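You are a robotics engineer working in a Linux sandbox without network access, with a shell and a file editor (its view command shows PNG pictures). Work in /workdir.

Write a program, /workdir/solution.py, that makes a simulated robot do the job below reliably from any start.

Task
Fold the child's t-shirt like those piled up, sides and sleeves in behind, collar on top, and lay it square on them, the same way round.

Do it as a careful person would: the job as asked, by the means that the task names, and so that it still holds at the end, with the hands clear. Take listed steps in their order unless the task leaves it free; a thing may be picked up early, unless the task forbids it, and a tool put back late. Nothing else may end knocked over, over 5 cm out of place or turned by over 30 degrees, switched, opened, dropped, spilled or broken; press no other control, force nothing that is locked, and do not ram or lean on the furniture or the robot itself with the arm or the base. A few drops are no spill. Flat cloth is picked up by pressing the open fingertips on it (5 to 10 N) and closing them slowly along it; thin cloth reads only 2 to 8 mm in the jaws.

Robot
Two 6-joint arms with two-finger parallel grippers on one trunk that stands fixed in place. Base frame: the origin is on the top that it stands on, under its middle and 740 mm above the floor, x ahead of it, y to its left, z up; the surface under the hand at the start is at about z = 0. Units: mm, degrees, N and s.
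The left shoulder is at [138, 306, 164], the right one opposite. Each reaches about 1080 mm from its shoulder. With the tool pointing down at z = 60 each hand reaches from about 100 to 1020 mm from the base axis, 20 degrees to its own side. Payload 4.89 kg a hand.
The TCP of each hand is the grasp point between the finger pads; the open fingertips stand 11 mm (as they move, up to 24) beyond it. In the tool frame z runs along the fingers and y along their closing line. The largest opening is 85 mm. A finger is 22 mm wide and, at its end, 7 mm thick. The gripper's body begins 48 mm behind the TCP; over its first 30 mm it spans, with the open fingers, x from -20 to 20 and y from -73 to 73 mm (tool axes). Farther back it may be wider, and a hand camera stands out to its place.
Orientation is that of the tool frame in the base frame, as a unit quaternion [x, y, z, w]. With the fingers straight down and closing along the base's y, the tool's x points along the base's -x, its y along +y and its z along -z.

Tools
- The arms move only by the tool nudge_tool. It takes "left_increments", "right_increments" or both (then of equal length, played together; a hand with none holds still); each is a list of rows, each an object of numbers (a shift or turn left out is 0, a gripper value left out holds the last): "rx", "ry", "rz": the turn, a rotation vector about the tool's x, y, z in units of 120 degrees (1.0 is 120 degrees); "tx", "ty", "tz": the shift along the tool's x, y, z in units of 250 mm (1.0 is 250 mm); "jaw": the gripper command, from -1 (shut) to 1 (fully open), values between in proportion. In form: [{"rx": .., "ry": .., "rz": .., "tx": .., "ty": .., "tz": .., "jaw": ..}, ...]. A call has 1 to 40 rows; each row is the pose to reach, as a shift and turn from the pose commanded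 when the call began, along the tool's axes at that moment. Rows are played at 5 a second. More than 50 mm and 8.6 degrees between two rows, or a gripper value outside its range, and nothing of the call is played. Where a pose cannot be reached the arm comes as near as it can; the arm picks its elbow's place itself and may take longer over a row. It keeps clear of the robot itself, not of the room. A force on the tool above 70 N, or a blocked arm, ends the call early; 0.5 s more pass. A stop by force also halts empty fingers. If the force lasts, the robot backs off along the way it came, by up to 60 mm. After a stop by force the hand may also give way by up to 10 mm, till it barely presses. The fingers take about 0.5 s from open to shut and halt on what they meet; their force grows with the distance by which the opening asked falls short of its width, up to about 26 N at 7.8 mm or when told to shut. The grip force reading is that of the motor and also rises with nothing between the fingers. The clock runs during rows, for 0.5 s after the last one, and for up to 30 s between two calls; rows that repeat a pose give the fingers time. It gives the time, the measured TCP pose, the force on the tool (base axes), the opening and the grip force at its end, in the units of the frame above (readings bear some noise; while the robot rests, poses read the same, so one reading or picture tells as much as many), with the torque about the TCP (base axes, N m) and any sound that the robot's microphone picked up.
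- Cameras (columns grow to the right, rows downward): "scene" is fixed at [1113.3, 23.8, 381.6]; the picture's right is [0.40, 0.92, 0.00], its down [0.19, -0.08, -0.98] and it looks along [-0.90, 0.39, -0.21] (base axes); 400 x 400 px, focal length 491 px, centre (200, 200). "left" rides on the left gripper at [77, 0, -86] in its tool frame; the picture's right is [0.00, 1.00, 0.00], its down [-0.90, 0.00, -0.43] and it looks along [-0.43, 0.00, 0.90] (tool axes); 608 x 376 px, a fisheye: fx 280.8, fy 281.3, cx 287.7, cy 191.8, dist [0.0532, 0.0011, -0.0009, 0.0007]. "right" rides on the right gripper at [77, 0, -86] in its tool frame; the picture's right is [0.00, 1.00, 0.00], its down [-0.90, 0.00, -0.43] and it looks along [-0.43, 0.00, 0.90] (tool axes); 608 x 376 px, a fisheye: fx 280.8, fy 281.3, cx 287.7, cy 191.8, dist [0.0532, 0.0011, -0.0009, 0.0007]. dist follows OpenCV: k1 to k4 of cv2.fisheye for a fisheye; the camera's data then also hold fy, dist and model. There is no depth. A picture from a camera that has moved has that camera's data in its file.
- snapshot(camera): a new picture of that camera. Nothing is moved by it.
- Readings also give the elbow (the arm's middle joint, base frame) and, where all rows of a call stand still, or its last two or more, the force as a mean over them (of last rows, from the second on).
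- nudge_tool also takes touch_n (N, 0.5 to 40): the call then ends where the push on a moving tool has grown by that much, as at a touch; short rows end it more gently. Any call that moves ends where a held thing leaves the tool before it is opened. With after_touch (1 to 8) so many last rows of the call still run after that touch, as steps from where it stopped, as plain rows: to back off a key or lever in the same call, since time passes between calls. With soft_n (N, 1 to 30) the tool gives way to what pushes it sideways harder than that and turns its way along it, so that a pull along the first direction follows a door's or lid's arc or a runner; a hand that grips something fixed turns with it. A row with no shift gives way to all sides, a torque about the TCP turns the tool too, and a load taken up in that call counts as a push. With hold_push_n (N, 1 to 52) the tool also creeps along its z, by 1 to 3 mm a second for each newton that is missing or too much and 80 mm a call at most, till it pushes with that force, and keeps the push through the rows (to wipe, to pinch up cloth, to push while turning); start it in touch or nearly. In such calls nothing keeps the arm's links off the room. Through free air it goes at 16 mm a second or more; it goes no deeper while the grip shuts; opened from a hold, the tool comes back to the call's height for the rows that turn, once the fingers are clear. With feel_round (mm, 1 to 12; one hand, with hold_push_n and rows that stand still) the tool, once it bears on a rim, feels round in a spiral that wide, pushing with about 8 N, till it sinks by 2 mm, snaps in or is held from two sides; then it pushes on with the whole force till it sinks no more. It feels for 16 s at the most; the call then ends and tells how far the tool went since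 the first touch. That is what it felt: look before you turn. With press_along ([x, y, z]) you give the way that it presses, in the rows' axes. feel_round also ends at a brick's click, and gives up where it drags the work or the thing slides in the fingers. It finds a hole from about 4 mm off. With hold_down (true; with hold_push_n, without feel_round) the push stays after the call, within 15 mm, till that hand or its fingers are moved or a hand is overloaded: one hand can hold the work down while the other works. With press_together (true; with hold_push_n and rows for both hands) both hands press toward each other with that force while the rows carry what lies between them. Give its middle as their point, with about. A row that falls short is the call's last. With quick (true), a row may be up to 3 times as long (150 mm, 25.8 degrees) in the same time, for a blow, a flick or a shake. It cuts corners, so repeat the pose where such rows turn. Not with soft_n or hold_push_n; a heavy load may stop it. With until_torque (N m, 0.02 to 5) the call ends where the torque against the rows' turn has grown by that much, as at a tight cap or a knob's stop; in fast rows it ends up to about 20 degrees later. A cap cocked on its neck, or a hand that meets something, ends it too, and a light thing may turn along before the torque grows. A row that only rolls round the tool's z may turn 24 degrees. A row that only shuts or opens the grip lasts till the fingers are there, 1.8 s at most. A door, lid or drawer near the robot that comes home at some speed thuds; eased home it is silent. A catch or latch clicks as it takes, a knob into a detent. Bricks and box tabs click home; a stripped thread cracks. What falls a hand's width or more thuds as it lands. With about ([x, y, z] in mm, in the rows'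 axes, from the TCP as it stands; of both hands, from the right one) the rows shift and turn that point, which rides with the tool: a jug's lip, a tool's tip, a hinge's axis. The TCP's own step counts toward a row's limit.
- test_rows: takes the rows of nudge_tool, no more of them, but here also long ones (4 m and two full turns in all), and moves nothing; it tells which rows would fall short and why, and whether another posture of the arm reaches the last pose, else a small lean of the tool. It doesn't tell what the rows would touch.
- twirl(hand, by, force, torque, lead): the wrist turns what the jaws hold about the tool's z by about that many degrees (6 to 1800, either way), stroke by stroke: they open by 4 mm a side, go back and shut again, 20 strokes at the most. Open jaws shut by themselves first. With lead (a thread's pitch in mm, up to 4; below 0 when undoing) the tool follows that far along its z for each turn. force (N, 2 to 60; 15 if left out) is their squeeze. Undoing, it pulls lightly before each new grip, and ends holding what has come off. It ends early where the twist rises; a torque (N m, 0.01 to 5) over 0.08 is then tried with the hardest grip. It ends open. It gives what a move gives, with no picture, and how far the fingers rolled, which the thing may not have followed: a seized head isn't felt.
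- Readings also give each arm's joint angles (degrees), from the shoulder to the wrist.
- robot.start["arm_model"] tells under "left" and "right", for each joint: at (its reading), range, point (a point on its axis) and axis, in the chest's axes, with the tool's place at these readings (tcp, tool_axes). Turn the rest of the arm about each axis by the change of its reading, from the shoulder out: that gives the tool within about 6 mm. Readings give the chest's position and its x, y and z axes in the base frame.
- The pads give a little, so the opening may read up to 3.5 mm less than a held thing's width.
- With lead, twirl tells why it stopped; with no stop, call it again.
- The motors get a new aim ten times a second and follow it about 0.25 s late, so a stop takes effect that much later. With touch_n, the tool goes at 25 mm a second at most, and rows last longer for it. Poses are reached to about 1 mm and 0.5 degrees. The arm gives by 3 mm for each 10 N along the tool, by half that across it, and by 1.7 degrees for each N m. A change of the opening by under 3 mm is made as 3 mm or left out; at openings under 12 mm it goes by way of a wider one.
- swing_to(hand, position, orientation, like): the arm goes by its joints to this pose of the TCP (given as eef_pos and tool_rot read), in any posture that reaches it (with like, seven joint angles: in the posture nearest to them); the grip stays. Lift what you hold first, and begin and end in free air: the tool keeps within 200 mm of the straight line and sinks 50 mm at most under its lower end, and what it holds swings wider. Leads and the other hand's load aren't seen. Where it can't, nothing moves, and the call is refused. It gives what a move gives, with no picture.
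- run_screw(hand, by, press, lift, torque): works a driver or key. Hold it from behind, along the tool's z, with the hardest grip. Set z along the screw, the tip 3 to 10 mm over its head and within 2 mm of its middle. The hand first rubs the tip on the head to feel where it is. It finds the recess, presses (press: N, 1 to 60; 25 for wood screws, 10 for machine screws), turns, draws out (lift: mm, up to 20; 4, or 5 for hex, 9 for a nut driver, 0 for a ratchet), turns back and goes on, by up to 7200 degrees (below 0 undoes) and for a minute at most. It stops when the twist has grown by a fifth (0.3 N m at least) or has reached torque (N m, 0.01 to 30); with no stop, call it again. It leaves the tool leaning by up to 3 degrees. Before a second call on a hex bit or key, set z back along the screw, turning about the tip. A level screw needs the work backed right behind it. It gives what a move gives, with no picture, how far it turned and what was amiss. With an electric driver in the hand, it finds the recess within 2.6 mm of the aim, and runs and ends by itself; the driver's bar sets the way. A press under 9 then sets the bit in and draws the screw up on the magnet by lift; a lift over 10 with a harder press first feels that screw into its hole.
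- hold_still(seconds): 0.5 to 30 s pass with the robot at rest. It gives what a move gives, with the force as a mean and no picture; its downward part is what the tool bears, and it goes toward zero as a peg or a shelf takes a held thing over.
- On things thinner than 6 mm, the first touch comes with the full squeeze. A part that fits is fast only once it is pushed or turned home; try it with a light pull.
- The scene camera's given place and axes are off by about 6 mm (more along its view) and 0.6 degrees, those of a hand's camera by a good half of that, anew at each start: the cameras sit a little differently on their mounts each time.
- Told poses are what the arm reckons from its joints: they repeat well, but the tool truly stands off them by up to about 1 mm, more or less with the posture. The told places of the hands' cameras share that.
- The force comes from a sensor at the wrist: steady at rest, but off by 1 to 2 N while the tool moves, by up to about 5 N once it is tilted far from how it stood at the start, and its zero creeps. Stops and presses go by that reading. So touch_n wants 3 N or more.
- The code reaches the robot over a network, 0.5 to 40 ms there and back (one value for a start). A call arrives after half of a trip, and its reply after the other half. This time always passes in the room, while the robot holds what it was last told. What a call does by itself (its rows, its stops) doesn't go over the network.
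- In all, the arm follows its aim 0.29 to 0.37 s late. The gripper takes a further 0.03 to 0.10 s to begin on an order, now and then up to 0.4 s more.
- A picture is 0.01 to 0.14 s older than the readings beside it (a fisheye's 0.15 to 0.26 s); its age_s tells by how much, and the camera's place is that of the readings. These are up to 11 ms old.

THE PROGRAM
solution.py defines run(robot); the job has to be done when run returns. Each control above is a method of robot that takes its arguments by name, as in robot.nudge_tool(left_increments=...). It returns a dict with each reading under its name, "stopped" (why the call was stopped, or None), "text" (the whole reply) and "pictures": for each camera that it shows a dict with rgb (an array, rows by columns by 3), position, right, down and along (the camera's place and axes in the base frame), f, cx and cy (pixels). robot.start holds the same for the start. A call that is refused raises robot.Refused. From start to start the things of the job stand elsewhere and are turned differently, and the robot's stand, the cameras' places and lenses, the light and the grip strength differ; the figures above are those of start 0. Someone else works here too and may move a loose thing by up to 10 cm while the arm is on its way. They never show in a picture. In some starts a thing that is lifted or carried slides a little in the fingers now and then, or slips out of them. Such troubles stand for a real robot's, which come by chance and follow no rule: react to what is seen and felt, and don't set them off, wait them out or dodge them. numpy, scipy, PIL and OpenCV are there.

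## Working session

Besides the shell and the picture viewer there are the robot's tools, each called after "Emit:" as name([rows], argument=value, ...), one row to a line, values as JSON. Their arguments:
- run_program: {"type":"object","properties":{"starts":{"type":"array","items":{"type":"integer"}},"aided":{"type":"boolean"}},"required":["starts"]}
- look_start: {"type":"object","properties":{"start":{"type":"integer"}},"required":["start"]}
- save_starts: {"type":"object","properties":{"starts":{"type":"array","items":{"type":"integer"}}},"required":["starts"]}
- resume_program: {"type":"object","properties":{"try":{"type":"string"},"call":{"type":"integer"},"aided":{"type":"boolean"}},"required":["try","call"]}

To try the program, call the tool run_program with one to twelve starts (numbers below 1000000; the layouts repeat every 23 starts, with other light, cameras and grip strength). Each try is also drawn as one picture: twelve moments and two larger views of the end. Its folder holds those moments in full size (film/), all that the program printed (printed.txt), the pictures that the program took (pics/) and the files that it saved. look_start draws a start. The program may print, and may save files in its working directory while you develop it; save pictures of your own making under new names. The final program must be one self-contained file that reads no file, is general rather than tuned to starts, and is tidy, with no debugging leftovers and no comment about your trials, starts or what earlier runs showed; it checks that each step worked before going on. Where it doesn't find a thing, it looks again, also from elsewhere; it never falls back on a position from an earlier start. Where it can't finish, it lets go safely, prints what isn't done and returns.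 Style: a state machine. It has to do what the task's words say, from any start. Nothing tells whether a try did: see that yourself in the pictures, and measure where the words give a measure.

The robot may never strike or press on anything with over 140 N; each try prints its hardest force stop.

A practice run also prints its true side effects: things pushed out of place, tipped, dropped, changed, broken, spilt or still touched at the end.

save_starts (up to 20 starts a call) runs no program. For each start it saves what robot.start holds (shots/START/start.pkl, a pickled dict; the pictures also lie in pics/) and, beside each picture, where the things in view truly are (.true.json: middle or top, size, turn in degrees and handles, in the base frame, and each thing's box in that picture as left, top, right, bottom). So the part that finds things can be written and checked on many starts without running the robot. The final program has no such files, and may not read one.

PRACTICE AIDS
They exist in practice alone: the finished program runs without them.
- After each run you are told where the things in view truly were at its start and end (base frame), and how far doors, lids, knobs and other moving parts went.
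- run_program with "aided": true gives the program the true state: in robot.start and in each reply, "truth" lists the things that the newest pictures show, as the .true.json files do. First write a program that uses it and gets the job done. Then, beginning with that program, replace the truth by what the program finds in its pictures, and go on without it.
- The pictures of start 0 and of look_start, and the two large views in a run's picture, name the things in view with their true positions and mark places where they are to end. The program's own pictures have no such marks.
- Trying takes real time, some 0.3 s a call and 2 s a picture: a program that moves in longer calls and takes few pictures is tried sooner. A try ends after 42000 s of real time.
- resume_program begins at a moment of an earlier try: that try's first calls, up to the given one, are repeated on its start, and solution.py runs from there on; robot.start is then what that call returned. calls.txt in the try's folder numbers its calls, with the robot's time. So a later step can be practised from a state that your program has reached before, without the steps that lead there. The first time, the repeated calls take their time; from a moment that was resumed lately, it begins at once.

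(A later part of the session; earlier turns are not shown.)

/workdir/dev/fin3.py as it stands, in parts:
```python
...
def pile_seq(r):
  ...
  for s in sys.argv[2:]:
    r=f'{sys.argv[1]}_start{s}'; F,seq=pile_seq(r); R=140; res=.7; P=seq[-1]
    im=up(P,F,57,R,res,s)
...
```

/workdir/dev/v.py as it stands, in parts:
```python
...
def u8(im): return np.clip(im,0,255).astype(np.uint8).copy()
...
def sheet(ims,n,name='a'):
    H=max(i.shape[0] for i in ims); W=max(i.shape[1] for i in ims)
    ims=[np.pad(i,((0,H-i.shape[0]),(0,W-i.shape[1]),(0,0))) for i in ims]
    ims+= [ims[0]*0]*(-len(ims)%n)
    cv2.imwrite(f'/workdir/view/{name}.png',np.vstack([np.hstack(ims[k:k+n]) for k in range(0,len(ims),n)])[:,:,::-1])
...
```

Emit:
run_program(starts=[437,440,443,446,447,448,449,450,453,454,457,459])

```text
start 437: the program ran to its end; ended at 202 s after 111 calls; force stops 0; side effects: none; picture: runs/027_start437/film.png
truly, at the start (base frame, mm): small t-shirt middle [474.0, 533.0, 32.0], its own corners (two of the hem, then the upper outer ends) [[561.0, 481.0, 6.0], [511.0, 555.0, 2.0], [479.0, 634.0, 3.0], [428.0, 444.0, 1.0]], the middle of its top edge [380.0, 583.0, 9.0], 23% lying open
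truly, at the end (base frame, mm): small t-shirt middle [719.0, 289.0, 54.0], its own corners (two of the hem, then the upper outer ends) [[659.0, 310.0, 61.0], [694.0, 345.0, 48.0], [663.0, 328.0, 47.0], [704.0, 340.0, 57.0]], the middle of its top edge [653.0, 373.0, 42.0], 29% lying open
done: the shirt lies folded on the pile

start 440: the program ran to its end; ended at 212 s after 111 calls; force stops 0; side effects: none; picture: runs/027_start440/film.png
truly, at the start (base frame, mm): small t-shirt middle [488.0, 551.0, 32.0], its own corners (two of the hem, then the upper outer ends) [[570.0, 492.0, 6.0], [526.0, 570.0, 2.0], [502.0, 652.0, 3.0], [434.0, 466.0, 1.0]], the middle of its top edge [399.0, 609.0, 9.0], 23% lying open; folded t-shirt middle [706.0, 291.0, 30.0], turned 53.0 degrees; folded t-shirt middle [705.0, 286.0, 10.0], turned 52.0 degrees
truly, at the end (base frame, mm): small t-shirt middle [713.0, 291.0, 54.0], its own corners (two of the hem, then the upper outer ends) [[643.0, 316.0, 64.0], [686.0, 363.0, 55.0], [664.0, 304.0, 48.0], [686.0, 341.0, 69.0]], the middle of its top edge [644.0, 351.0, 42.0], 27% lying open
done: the shirt lies folded on the pile

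start 443: the program ran to its end; ended at 289 s after 129 calls; force stops 0; side effects: none; picture: runs/027_start443/film.png
truly, at the start (base frame, mm): small t-shirt middle [623.0, -423.0, 32.0], its own corners (two of the hem, then the upper outer ends) [[554.0, -498.0, 6.0], [636.0, -464.0, 2.0], [721.0, -449.0, 3.0], [544.0, -360.0, 1.0]], the middle of its top edge [690.0, -342.0, 9.0], 23% lying open; folded t-shirt middle [397.0, -633.0, 30.0], turned -46.0 degrees; folded t-shirt middle [393.0, -634.0, 10.0], turned -48.0 degrees
truly, at the end (base frame, mm): small t-shirt middle [386.0, -633.0, 54.0], its own corners (two of the hem, then the upper outer ends) [[409.0, -564.0, 57.0], [480.0, -627.0, 45.0], [451.0, -597.0, 49.0], [424.0, -604.0, 50.0]], the middle of its top edge [452.0, -555.0, 42.0], 30% lying open; folded t-shirt middle [384.0, -626.0, 30.0], turned -43.0 degrees; folded t-shirt middle [393.0, -634.0, 10.0], turned -48.0 degrees
stack: the arms have no room for the move
done: the shirt lies folded on the pile

start 446: the program ran to its end; ended at 239 s after 112 calls; force stops 0; side effects: none; picture: runs/027_start446/film.png
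truly, at the start (base frame, mm): small t-shirt middle [602.0, -412.0, 32.0], its own corners (two of the hem, then the upper outer ends) [[556.0, -503.0, 6.0], [626.0, -448.0, 2.0], [703.0, -410.0, 3.0], [509.0, -373.0, 1.0]], the middle of its top edge [644.0, -315.0, 9.0], 23% lying open; folded t-shirt middle [404.0, -604.0, 30.0], turned -44.0 degrees; folded t-shirt middle [401.0, -604.0, 10.0], turned -46.0 degrees
truly, at the end (base frame, mm): small t-shirt middle [407.0, -612.0, 54.0], its own corners (two of the hem, then the upper outer ends) [[408.0, -539.0, 46.0], [515.0, -625.0, 35.0], [431.0, -573.0, 46.0], [457.0, -568.0, 49.0]], the middle of its top edge [483.0, -542.0, 42.0], 30% lying open; folded t-shirt middle [400.0, -602.0, 30.0], turned -42.0 degrees; folded t-shirt middle [401.0, -604.0, 10.0], turned -45.0 degrees
done: the shirt lies folded on the pile

start 447: the program ran to its end; ended at 219 s after 118 calls; force stops 0; side effects: none; picture: runs/027_start447/film.png
truly, at the start (base frame, mm): small t-shirt middle [468.0, 515.0, 32.0], its own corners (two of the hem, then the upper outer ends) [[541.0, 444.0, 6.0], [509.0, 527.0, 2.0], [497.0, 613.0, 3.0], [403.0, 439.0, 1.0]], the middle of its top edge [389.0, 585.0, 9.0], 23% lying open; folded t-shirt middle [706.0, 284.0, 30.0], turned 55.0 degrees; folded t-shirt middle [705.0, 279.0, 10.0], turned 53.0 degrees
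truly, at the end (base frame, mm): small t-shirt middle [714.0, 277.0, 54.0], its own corners (two of the hem, then the upper outer ends) [[647.0, 294.0, 54.0], [675.0, 354.0, 50.0], [658.0, 313.0, 46.0], [694.0, 334.0, 64.0]], the middle of its top edge [631.0, 327.0, 42.0], 28% lying open
done: the shirt lies folded on the pile

start 448: the program ran to its end; ended at 648 s after 222 calls; force stops 0; side effects: none; picture: runs/027_start448/film.png
truly, at the start (base frame, mm): small t-shirt middle [189.0, 210.0, 32.0], its own corners (two of the hem, then the upper outer ends) [[270.0, 149.0, 6.0], [228.0, 228.0, 2.0], [205.0, 311.0, 3.0], [134.0, 126.0, 1.0]], the middle of its top edge [102.0, 270.0, 9.0], 23% lying open; folded t-shirt middle [385.0, 43.0, 30.0], turned 26.0 degrees; folded t-shirt middle [388.0, 38.0, 10.0], turned 25.0 degrees
truly, at the end (base frame, mm): small t-shirt middle [385.0, 37.0, 55.0], its own corners (two of the hem, then the upper outer ends) [[302.0, 89.0, 49.0], [387.0, 104.0, 68.0], [364.0, 68.0, 59.0], [365.0, 94.0, 65.0]], the middle of its top edge [350.0, 126.0, 42.0], 29% lying open
examine: the arms find no way to their goals
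spread_by_hem: the arms have no room for the move
spread_by_corner: the arms have no room for the move
done: the shirt lies folded on the pile

start 449: the program ran to its end; ended at 231 s after 113 calls; force stops 0; side effects: none; picture: runs/027_start449/film.png
truly, at the start (base frame, mm): small t-shirt middle [556.0, -315.0, 32.0], its own corners (two of the hem, then the upper outer ends) [[505.0, -403.0, 6.0], [578.0, -352.0, 2.0], [657.0, -319.0, 3.0], [465.0, -271.0, 1.0]], the middle of its top edge [604.0, -221.0, 9.0], 23% lying open; folded t-shirt middle [328.0, -486.0, 30.0], turned -46.0 degrees; folded t-shirt middle [325.0, -487.0, 10.0], turned -47.0 degrees
truly, at the end (base frame, mm): small t-shirt middle [332.0, -490.0, 54.0], its own corners (two of the hem, then the upper outer ends) [[378.0, -384.0, 50.0], [412.0, -459.0, 57.0], [342.0, -435.0, 50.0], [358.0, -491.0, 59.0]], the middle of its top edge [390.0, -419.0, 50.0], 27% lying open; folded t-shirt middle [328.0, -486.0, 30.0], turned -46.0 degrees; folded t-shirt middle [325.0, -487.0, 10.0], turned -47.0 degrees
done: the shirt lies folded on the pile

start 450: the program ran to its end; ended at 340 s after 127 calls; force stops 0; side effects: none; picture: runs/027_start450/film.png
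truly, at the start (base frame, mm): small t-shirt middle [208.0, 184.0, 32.0], its own corners (two of the hem, then the upper outer ends) [[297.0, 136.0, 6.0], [244.0, 207.0, 2.0], [208.0, 286.0, 3.0], [166.0, 92.0, 1.0]], the middle of its top edge [112.0, 229.0, 9.0], 23% lying open; folded t-shirt middle [420.0, 58.0, 30.0], turned 47.0 degrees; folded t-shirt middle [420.0, 55.0, 10.0], turned 46.0 degrees
truly, at the end (base frame, mm): small t-shirt middle [424.0, 50.0, 54.0], its own corners (two of the hem, then the upper outer ends) [[311.0, 50.0, 44.0], [386.0, 122.0, 49.0], [373.0, 68.0, 50.0], [402.0, 98.0, 54.0]], the middle of its top edge [347.0, 118.0, 42.0], 29% lying open
done: the shirt lies folded on the pile

start 453: the program ran to its end; ended at 209 s after 112 calls; force stops 0; side effects: none; picture: runs/027_start453/film.png
truly, at the start (base frame, mm): small t-shirt middle [504.0, 484.0, 32.0], its own corners (two of the hem, then the upper outer ends) [[594.0, 437.0, 6.0], [540.0, 508.0, 2.0], [504.0, 586.0, 3.0], [462.0, 393.0, 1.0]], the middle of its top edge [408.0, 529.0, 9.0], 23% lying open; folded t-shirt middle [713.0, 327.0, 30.0], turned 49.0 degrees
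truly, at the end (base frame, mm): small t-shirt middle [719.0, 332.0, 54.0], its own corners (two of the hem, then the upper outer ends) [[651.0, 357.0, 55.0], [672.0, 422.0, 46.0], [679.0, 352.0, 54.0], [717.0, 372.0, 62.0]], the middle of its top edge [653.0, 393.0, 43.0], 27% lying open
done: the shirt lies folded on the pile

start 454: the program ran to its end; ended at 250 s after 115 calls; force stops 0; side effects: none; picture: runs/027_start454/film.png
truly, at the start (base frame, mm): small t-shirt middle [515.0, -282.0, 32.0], its own corners (two of the hem, then the upper outer ends) [[448.0, -358.0, 6.0], [530.0, -322.0, 2.0], [614.0, -306.0, 3.0], [436.0, -220.0, 1.0]], the middle of its top edge [581.0, -199.0, 9.0], 23% lying open; folded t-shirt middle [285.0, -494.0, 30.0], turned -53.0 degrees; folded t-shirt middle [281.0, -496.0, 10.0], turned -54.0 degrees
truly, at the end (base frame, mm): small t-shirt middle [286.0, -492.0, 53.0], its own corners (two of the hem, then the upper outer ends) [[328.0, -382.0, 44.0], [391.0, -479.0, 52.0], [306.0, -469.0, 63.0], [332.0, -472.0, 57.0]], the middle of its top edge [365.0, -445.0, 48.0], 29% lying open; folded t-shirt middle [285.0, -494.0, 30.0], turned -53.0 degrees; folded t-shirt middle [281.0, -496.0, 10.0], turned -54.0 degrees
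done: the shirt lies folded on the pile

start 457: the program ran to its end; ended at 246 s after 112 calls; force stops 0; side effects: none; picture: runs/027_start457/film.png
truly, at the start (base frame, mm): small t-shirt middle [571.0, -426.0, 32.0], its own corners (two of the hem, then the upper outer ends) [[528.0, -518.0, 6.0], [597.0, -460.0, 2.0], [673.0, -421.0, 3.0], [478.0, -389.0, 1.0]], the middle of its top edge [612.0, -328.0, 9.0], 23% lying open; folded t-shirt middle [400.0, -600.0, 30.0], turned -49.0 degrees; folded t-shirt middle [396.0, -601.0, 10.0], turned -50.0 degrees
truly, at the end (base frame, mm): small t-shirt middle [395.0, -620.0, 54.0], its own corners (two of the hem, then the upper outer ends) [[437.0, -545.0, 50.0], [475.0, -600.0, 62.0], [434.0, -622.0, 70.0], [417.0, -605.0, 57.0]], the middle of its top edge [472.0, -559.0, 42.0], 27% lying open; folded t-shirt middle [399.0, -600.0, 30.0], turned -49.0 degrees; folded t-shirt middle [396.0, -601.0, 10.0], turned -50.0 degrees
done: the shirt lies folded on the pile

start 459: the program ran to its end; ended at 231 s after 112 calls; force stops 0; side effects: none; picture: runs/027_start459/film.png
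truly, at the start (base frame, mm): small t-shirt middle [539.0, -255.0, 32.0], its own corners (two of the hem, then the upper outer ends) [[506.0, -351.0, 6.0], [568.0, -287.0, 2.0], [640.0, -239.0, 3.0], [442.0, -228.0, 1.0]], the middle of its top edge [569.0, -153.0, 9.0], 23% lying open; folded t-shirt middle [294.0, -504.0, 30.0], turned -32.0 degrees; folded t-shirt middle [288.0, -503.0, 10.0], turned -33.0 degrees
truly, at the end (base frame, mm): small t-shirt middle [301.0, -506.0, 53.0], its own corners (two of the hem, then the upper outer ends) [[318.0, -427.0, 50.0], [370.0, -481.0, 62.0], [317.0, -464.0, 47.0], [345.0, -472.0, 53.0]], the middle of its top edge [353.0, -426.0, 41.0], 28% lying open; folded t-shirt middle [294.0, -504.0, 30.0], turned -32.0 degrees; folded t-shirt middle [288.0, -503.0, 10.0], turned -33.0 degrees
done: the shirt lies folded on the pile
```

```bash
cd /workdir/dev; rm -f ../view/a.png; OMP_NUM_THREADS=1 python fin3.py 027 437 440 443 446 447 448 449 450 453 454 457 459
```

```text
437 pile [711. 293.] 131 pats 1 beyond (l,b,r,t) [-3, 6, -3, 4] size [176. 212.] base 156 kite 6 exc 3 lack 5 turn -1
440 pile [704. 296.] 143 pats 1 beyond (l,b,r,t) [-5, 3, 7, 0] size [185. 204.] base 164 kite 0 exc 6 lack 6 turn -2
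443 pile [ 394. -636.] 44 pats 1 beyond (l,b,r,t) [10, 1, -3, 3] size [189. 205.] base 162 kite -9 exc 6 lack 12 turn 1
446 pile [ 408. -609.] 46 pats 1 beyond (l,b,r,t) [2, 1, 7, 0] size [191. 202.] base 163 kite 6 exc 6 lack 9 turn -1
447 pile [706. 287.] 145 pats 2 beyond (l,b,r,t) [10, 9, -4, -5] size [188. 205.] base 154 kite -4 exc 12 lack 9 turn 4
448 pile [385.  41.] 116 pats 1 beyond (l,b,r,t) [3, -2, 1, 2] size [187. 201.] base 166 kite -0 exc 7 lack 6 turn -1
449 pile [ 323. -485.] 44 pats 1 beyond (l,b,r,t) [-8, -6, -5, 3] size [168. 199.] base 159 kite -4 exc 3 lack 4 turn -1
450 pile [419.  60.] 137 pats 2 beyond (l,b,r,t) [3, 5, 0, 1] size [186. 208.] base 163 kite -3 exc 4 lack 6 turn -1
453 pile [714. 333.] 139 pats 1 beyond (l,b,r,t) [0, -1, 5, 1] size [187. 201.] base 163 kite 2 exc 4 lack 8 turn -3
454 pile [ 282. -494.] 37 pats 1 beyond (l,b,r,t) [5, -3, 6, 0] size [193. 197.] base 172 kite 6 exc 5 lack 7 turn -2
457 pile [ 400. -607.] 41 pats 1 beyond (l,b,r,t) [-2, 5, 2, -8] size [182. 198.] base 163 kite 8 exc 3 lack 9 turn -1
459 pile [ 300. -506.] 58 pats 1 beyond (l,b,r,t) [-7, -4, 9, 4] size [184. 201.] base 168 kite 0 exc 3 lack 8 turn -2
```

View /workdir/view/a.png

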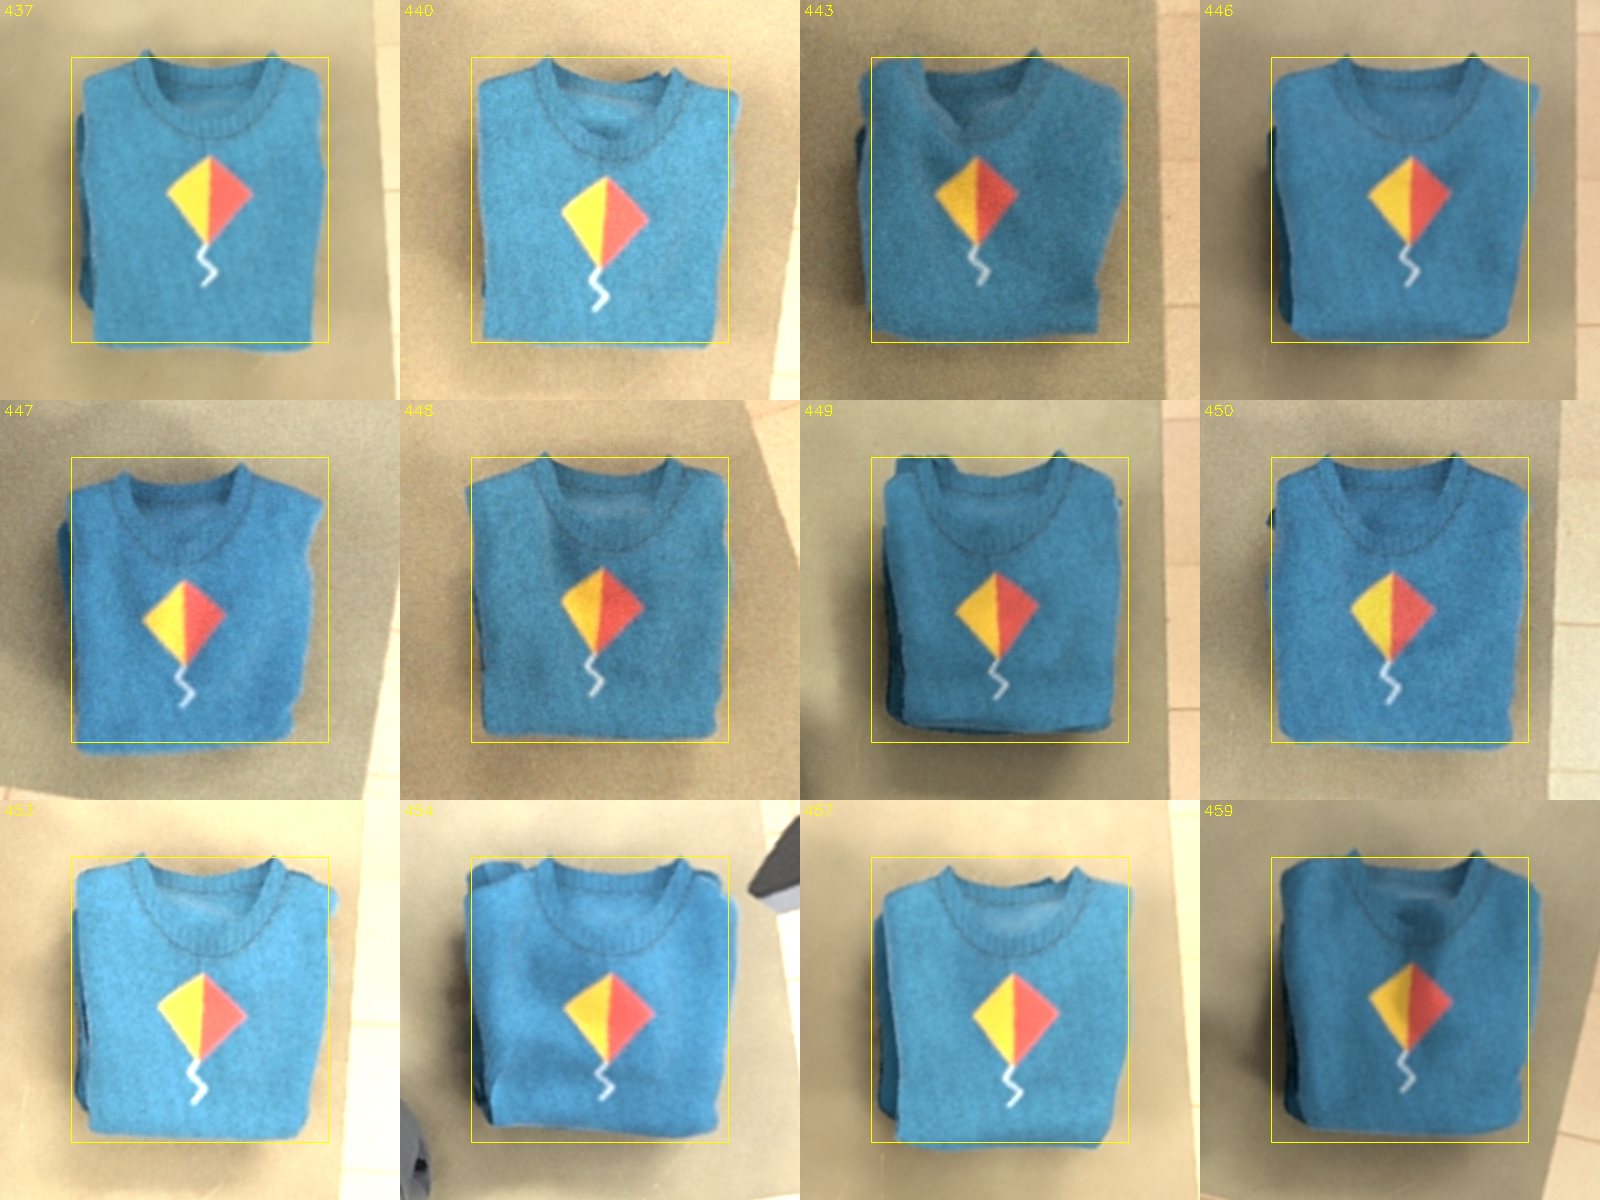

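View /workdir/runs/027_start443/film.png

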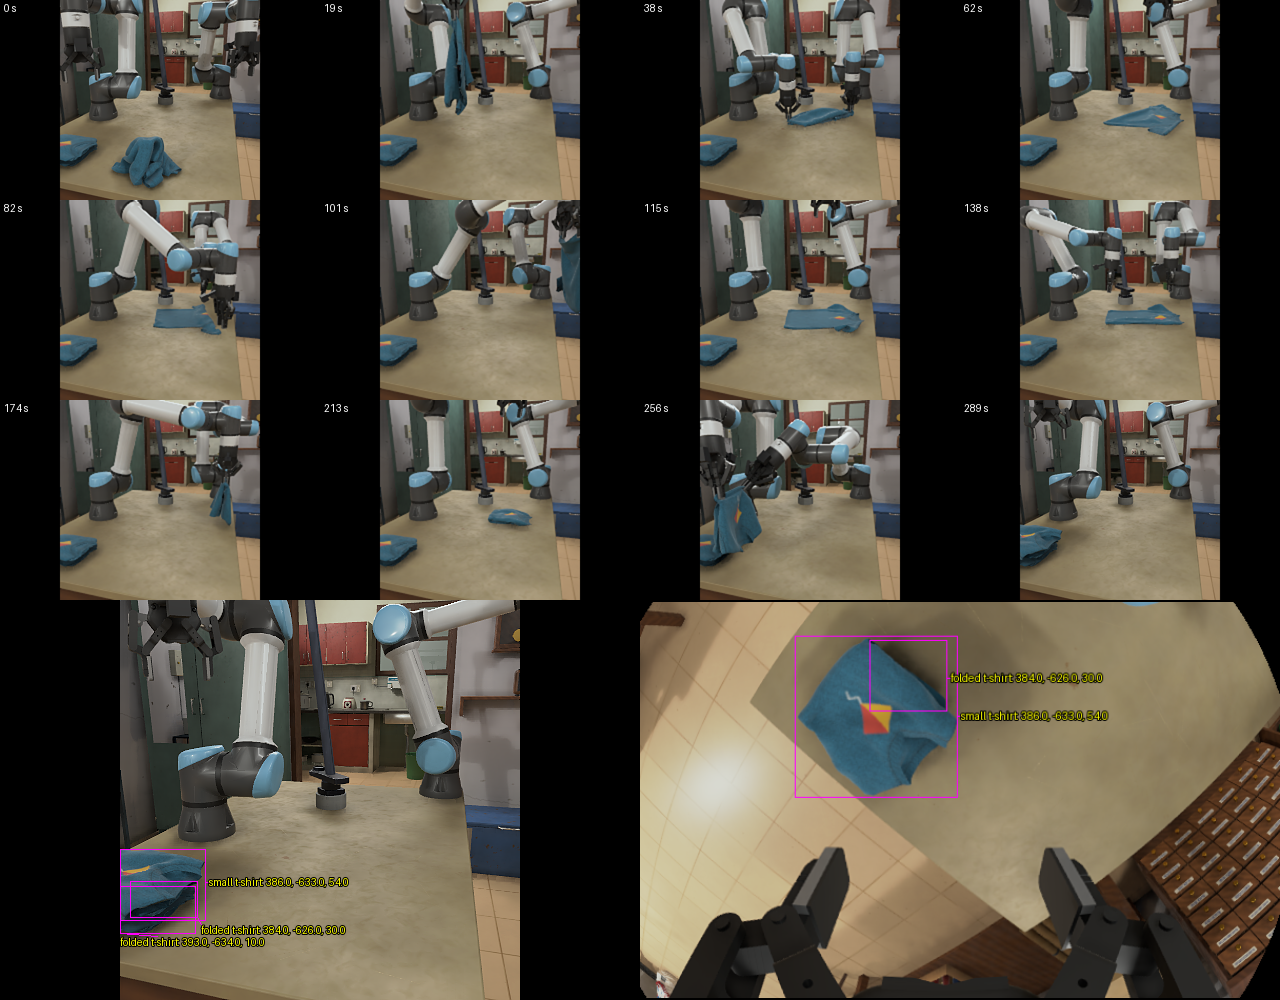

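View /workdir/runs/027_start448/film.png

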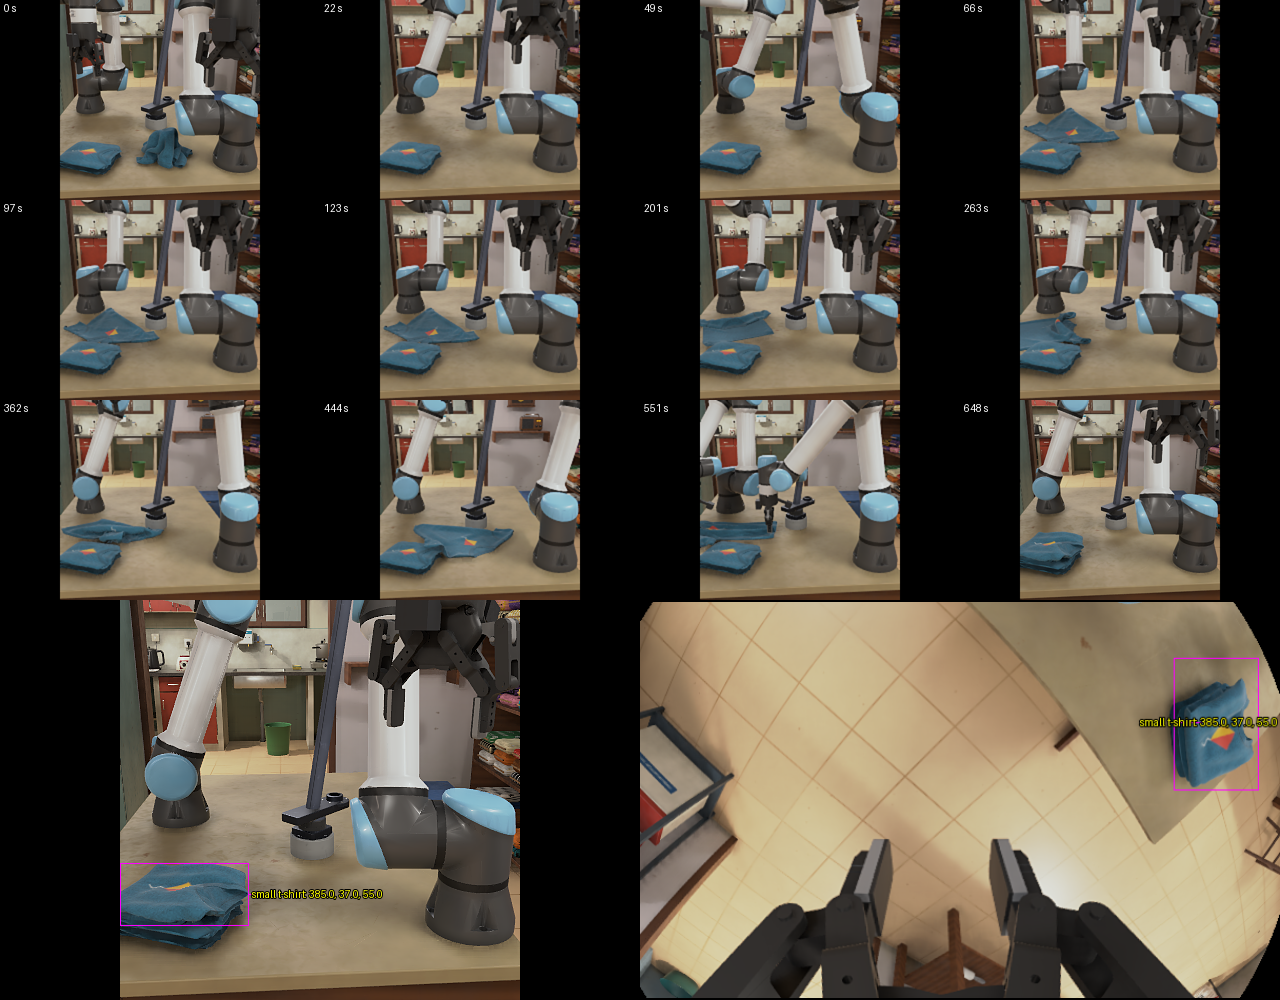

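```bash
cd /workdir; ls runs/027_start448/film runs/027_start448/pics | head -80; cat dev/film.py; cat dev/overview.py | head -30
```

```text
runs/027_start448/film:
00_0s.png
01_22s.png
02_49s.png
03_66s.png
04_97s.png
05_123s.png
06_201s.png
07_263s.png
08_362s.png
09_444s.png
10_551s.png
11_648s.png

runs/027_start448/pics:
000_left.json
000_left.png
000_right.json
000_right.png
000_scene.json
000_scene.png
003_left.json
003_left.png
004_right.json
004_right.png
008_left.json
008_left.png
013_right.json
013_right.png
022_right.json
022_right.png
031_left.json
031_left.png
058_right.json
058_right.png
061_right.json
061_right.png
079_left.json
079_left.png
089_right.json
089_right.png
092_right.json
092_right.png
095_right.json
095_right.png
098_right.json
098_right.png
105_left.json
105_left.png
115_right.json
115_right.png
118_left.json
118_left.png
121_right.json
121_right.png
125_right.json
125_right.png
129_right.json
129_right.png
133_left.json
133_left.png
141_right.json
141_right.png
144_left.json
144_left.png
152_left.json
152_left.png
161_left.json
161_left.png
172_left.json
172_left.png
181_right.json
181_right.png
188_left.json
188_left.png
196_right.json
196_right.png
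202_left.json
202_left.png
209_right.json
from v import *
import re
def examined(r):
    """(entry, following state) for the last picture of each examine"""
    L=ld(r); out=[]
    for k,e in enumerate(L):
        if e['hand']!='scene' and e['state'] in('examine','check') and (k+1==len(L) or L[k+1]['state']!=e['state']): out.append((k,e,L[k+1]['state'] if k+1<len(L) else 'end'))
    return out
def strip(r,first=1,last=99,R=290,res=2.9):
    ims=[]
    for k,e,nx in examined(r)[first:last]:
        ims.append(top(e,None,R,res,5,f"{r[9:]}#{k}>{nx.replace('spread_by_','')[:8]}",gain=1.2)[0])
    return ims
if __name__=='__main__':
    b=sys.argv[1]; n=int(sys.argv[2]); ims=[]
    for s in sys.argv[3:]:
        x=strip(f'{b}_start{s}')[:n]; ims+=x+[x[0]*0]*(n-len(x))
    sheet(ims,n)
import pickle,json,numpy as np,cv2,glob,os
ss=sorted(int(s) for s in os.listdir('shots'))
ims=[]
for s in ss:
    d=pickle.load(open(f'shots/{s}/start.pkl','rb'))
    th={}
    for c in ['left','right','scene']:
        for t in json.load(open(f'shots/{s}/pics/000_{c}.true.json'))['things']: th[t['name']]=t
    print(s,d['left_eef_pos'],d['right_eef_pos'],d['pictures']['scene']['position'], d['arm_model']['left']['point'][0], d['arm_model']['right']['point'][0])
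    for n,t in th.items(): print('    ',{k:v for k,v in t.items() if k not in('box','corners')})
    p=d['pictures']
    im=np.hstack([cv2.resize(p['scene']['rgb'],(376,376)),p['right']['rgb'],p['left']['rgb']])
    im=cv2.putText(im.copy(),str(s),(5,30),0,1,(255,255,0),2)
    ims.append(im)
for k in range(0,len(ims),6):
    cv2.imwrite(f'view/ov{k//6}.png',cv2.resize(np.vstack(ims[k:k+6]),None,fx=.8,fy=.8,interpolation=cv2.INTER_AREA)[:,:,::-1])
```

```bash
cd /workdir/dev; cat > t50.py <<'EOF'
from fin3 import *
ims=[]
for s in sys.argv[2:]:
    r=f'{sys.argv[1]}_start{s}'; F,seq=pile_seq(r)
    f=sorted(glob.glob(f'/workdir/runs/{r}/film/*.png'))[-1]; im=np.asarray(Image.open(f).convert('RGB'))
    d=json.load(open(f'/workdir/runs/{r}/pics/000_scene.json')); A=np.array([d['right'],d['down'],d['along']])
    ray=(np.r_[F.origin,40]-d['position'])@A.T; k=im.shape[1]/400; u,v=(np.array([d['cx'],d['cy']])+d['f']*ray[:2]/ray[2])*k; h=150*d['f']/ray[2]*k
    M=np.array([[200/h,0,200-u*200/h],[0,200/h,130-v*200/h]]); out=u8(cv2.warpAffine(im,M,(400,260),flags=cv2.INTER_CUBIC)*1.4)
    cv2.putText(out,s,(3,15),0,.5,(255,255,0)); ims.append(out)
sheet(ims,4)
EOF
rm -f ../view/a.png; OMP_NUM_THREADS=1 python t50.py 027 437 440 443 446 447 448 449 450 453 454 457 459
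```

```text
(no output)
```

View /workdir/view/a.png

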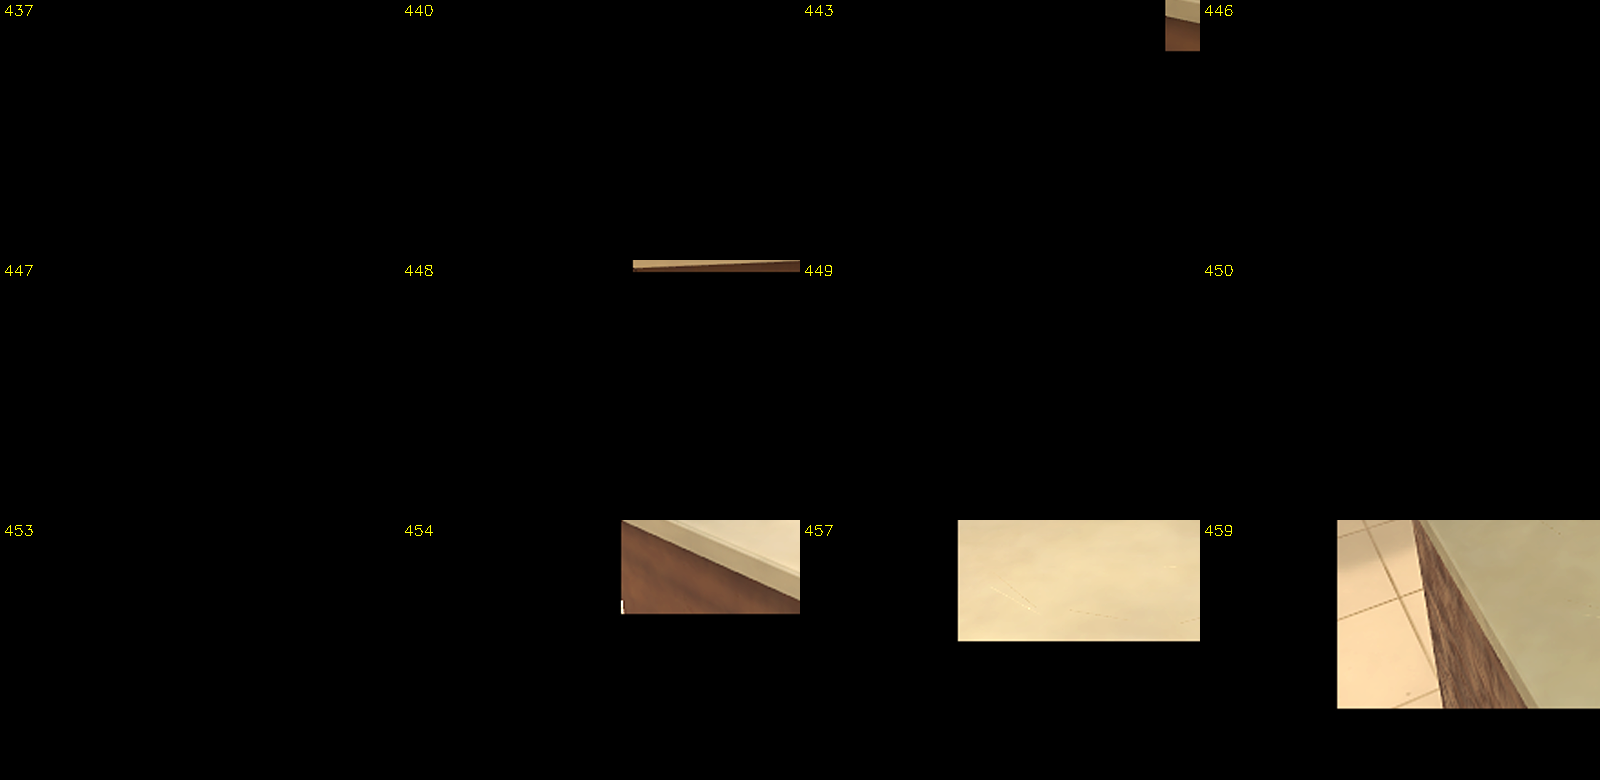

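```bash
cd /workdir/dev; python -c "
from PIL import Image; import glob
print(Image.open(sorted(glob.glob('../runs/027_start437/film/*.png'))[-1]).size)"; cat ../runs/027_start437/pics/000_scene.json | head -c 600; sed -i 's/k=im.shape\[1\]\/400/k=1/' t50.py; rm -f ../view/a.png; OMP_NUM_THREADS=1 python t50.py 027 437 440 443 446 447 448 449 450 453 454 457 459
```

```text
(640, 400)
{"position": [900.6, -280.0, 408.9], "right": [0.7658, 0.6431, 0.0], "down": [0.1372, -0.1634, -0.977], "along": [-0.6283, 0.7481, -0.2133], "f": 549.5, "cx": 200.0, "cy": 200.0, "age_s": 0.054}
```

View /workdir/view/a.png

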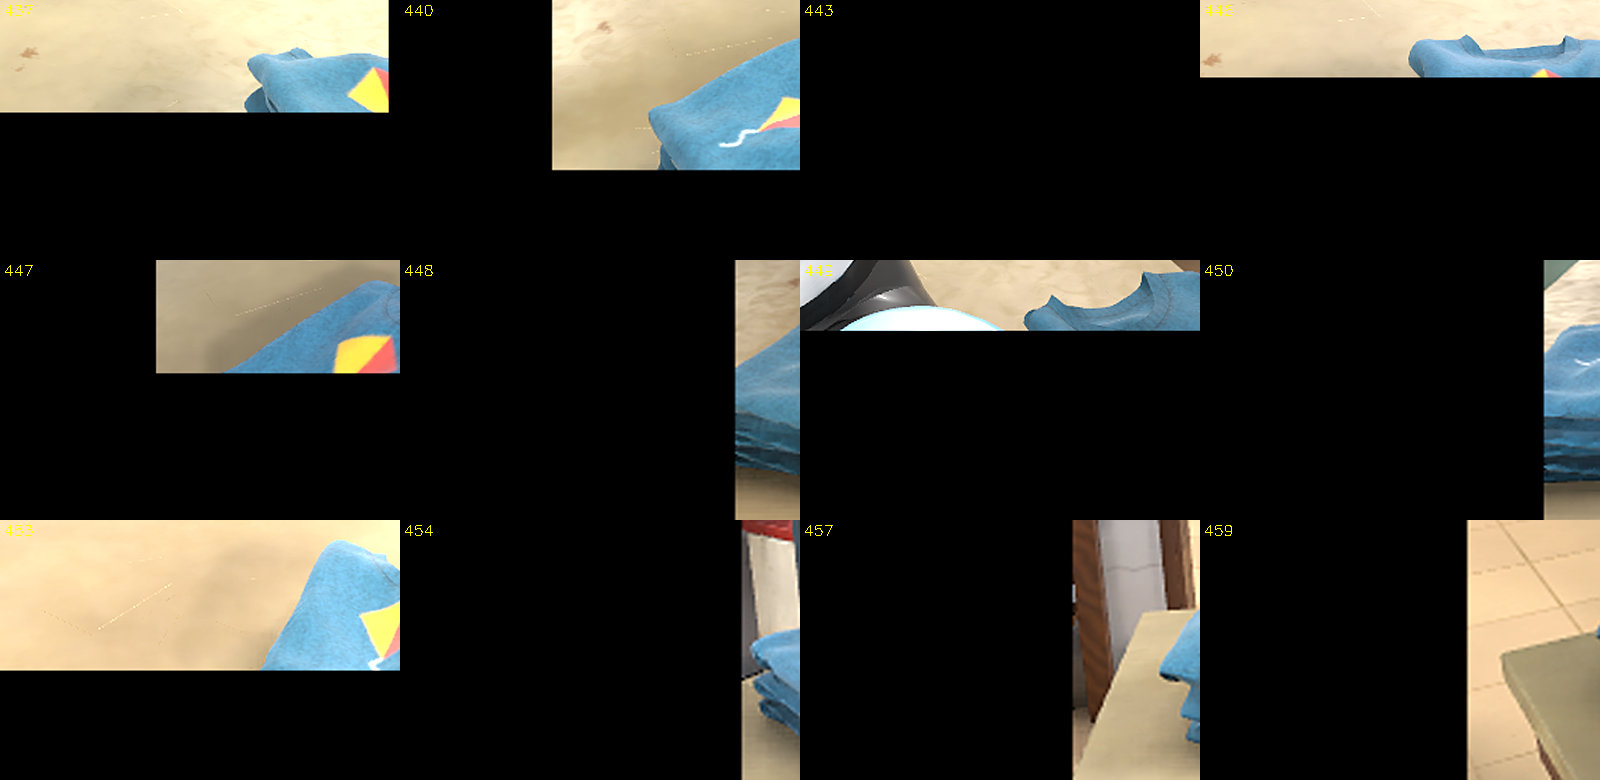

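```bash
cd /workdir/dev; cat > t50.py <<'EOF'
from fin3 import *
ims=[]
for s in sys.argv[2:]:
    r=f'{sys.argv[1]}_start{s}'; F,seq=pile_seq(r)
    f=sorted(glob.glob(f'/workdir/runs/{r}/film/*.png'))[-1]; im=np.asarray(Image.open(f).convert('RGB'))
    d=json.load(open(f'/workdir/runs/{r}/pics/000_scene.json')); A=np.array([d['right'],d['down'],d['along']])
    ray=(np.r_[F.origin,40]-d['position'])@A.T; u,v=np.array([d['cx']+120,d['cy']])+d['f']*ray[:2]/ray[2]; h=160*d['f']/ray[2]
    M=np.array([[200/h,0,200-u*200/h],[0,200/h,130-v*200/h]]); out=u8(cv2.warpAffine(im,M,(400,260),flags=cv2.INTER_CUBIC)*1.4)
    if out.mean()<70:
        big=np.asarray(Image.open(f'/workdir/runs/{r}/film.png').convert('RGB'))[600:,640:]; out=cv2.resize(big,(400,260),interpolation=cv2.INTER_AREA)
    cv2.putText(out,s,(3,15),0,.5,(255,255,0)); ims.append(out)
sheet(ims,4)
EOF
rm -f ../view/a.png; OMP_NUM_THREADS=1 python t50.py 027 437 440 443 446 447 448 449 450 453 454 457 459
```

```text
(no output)
```

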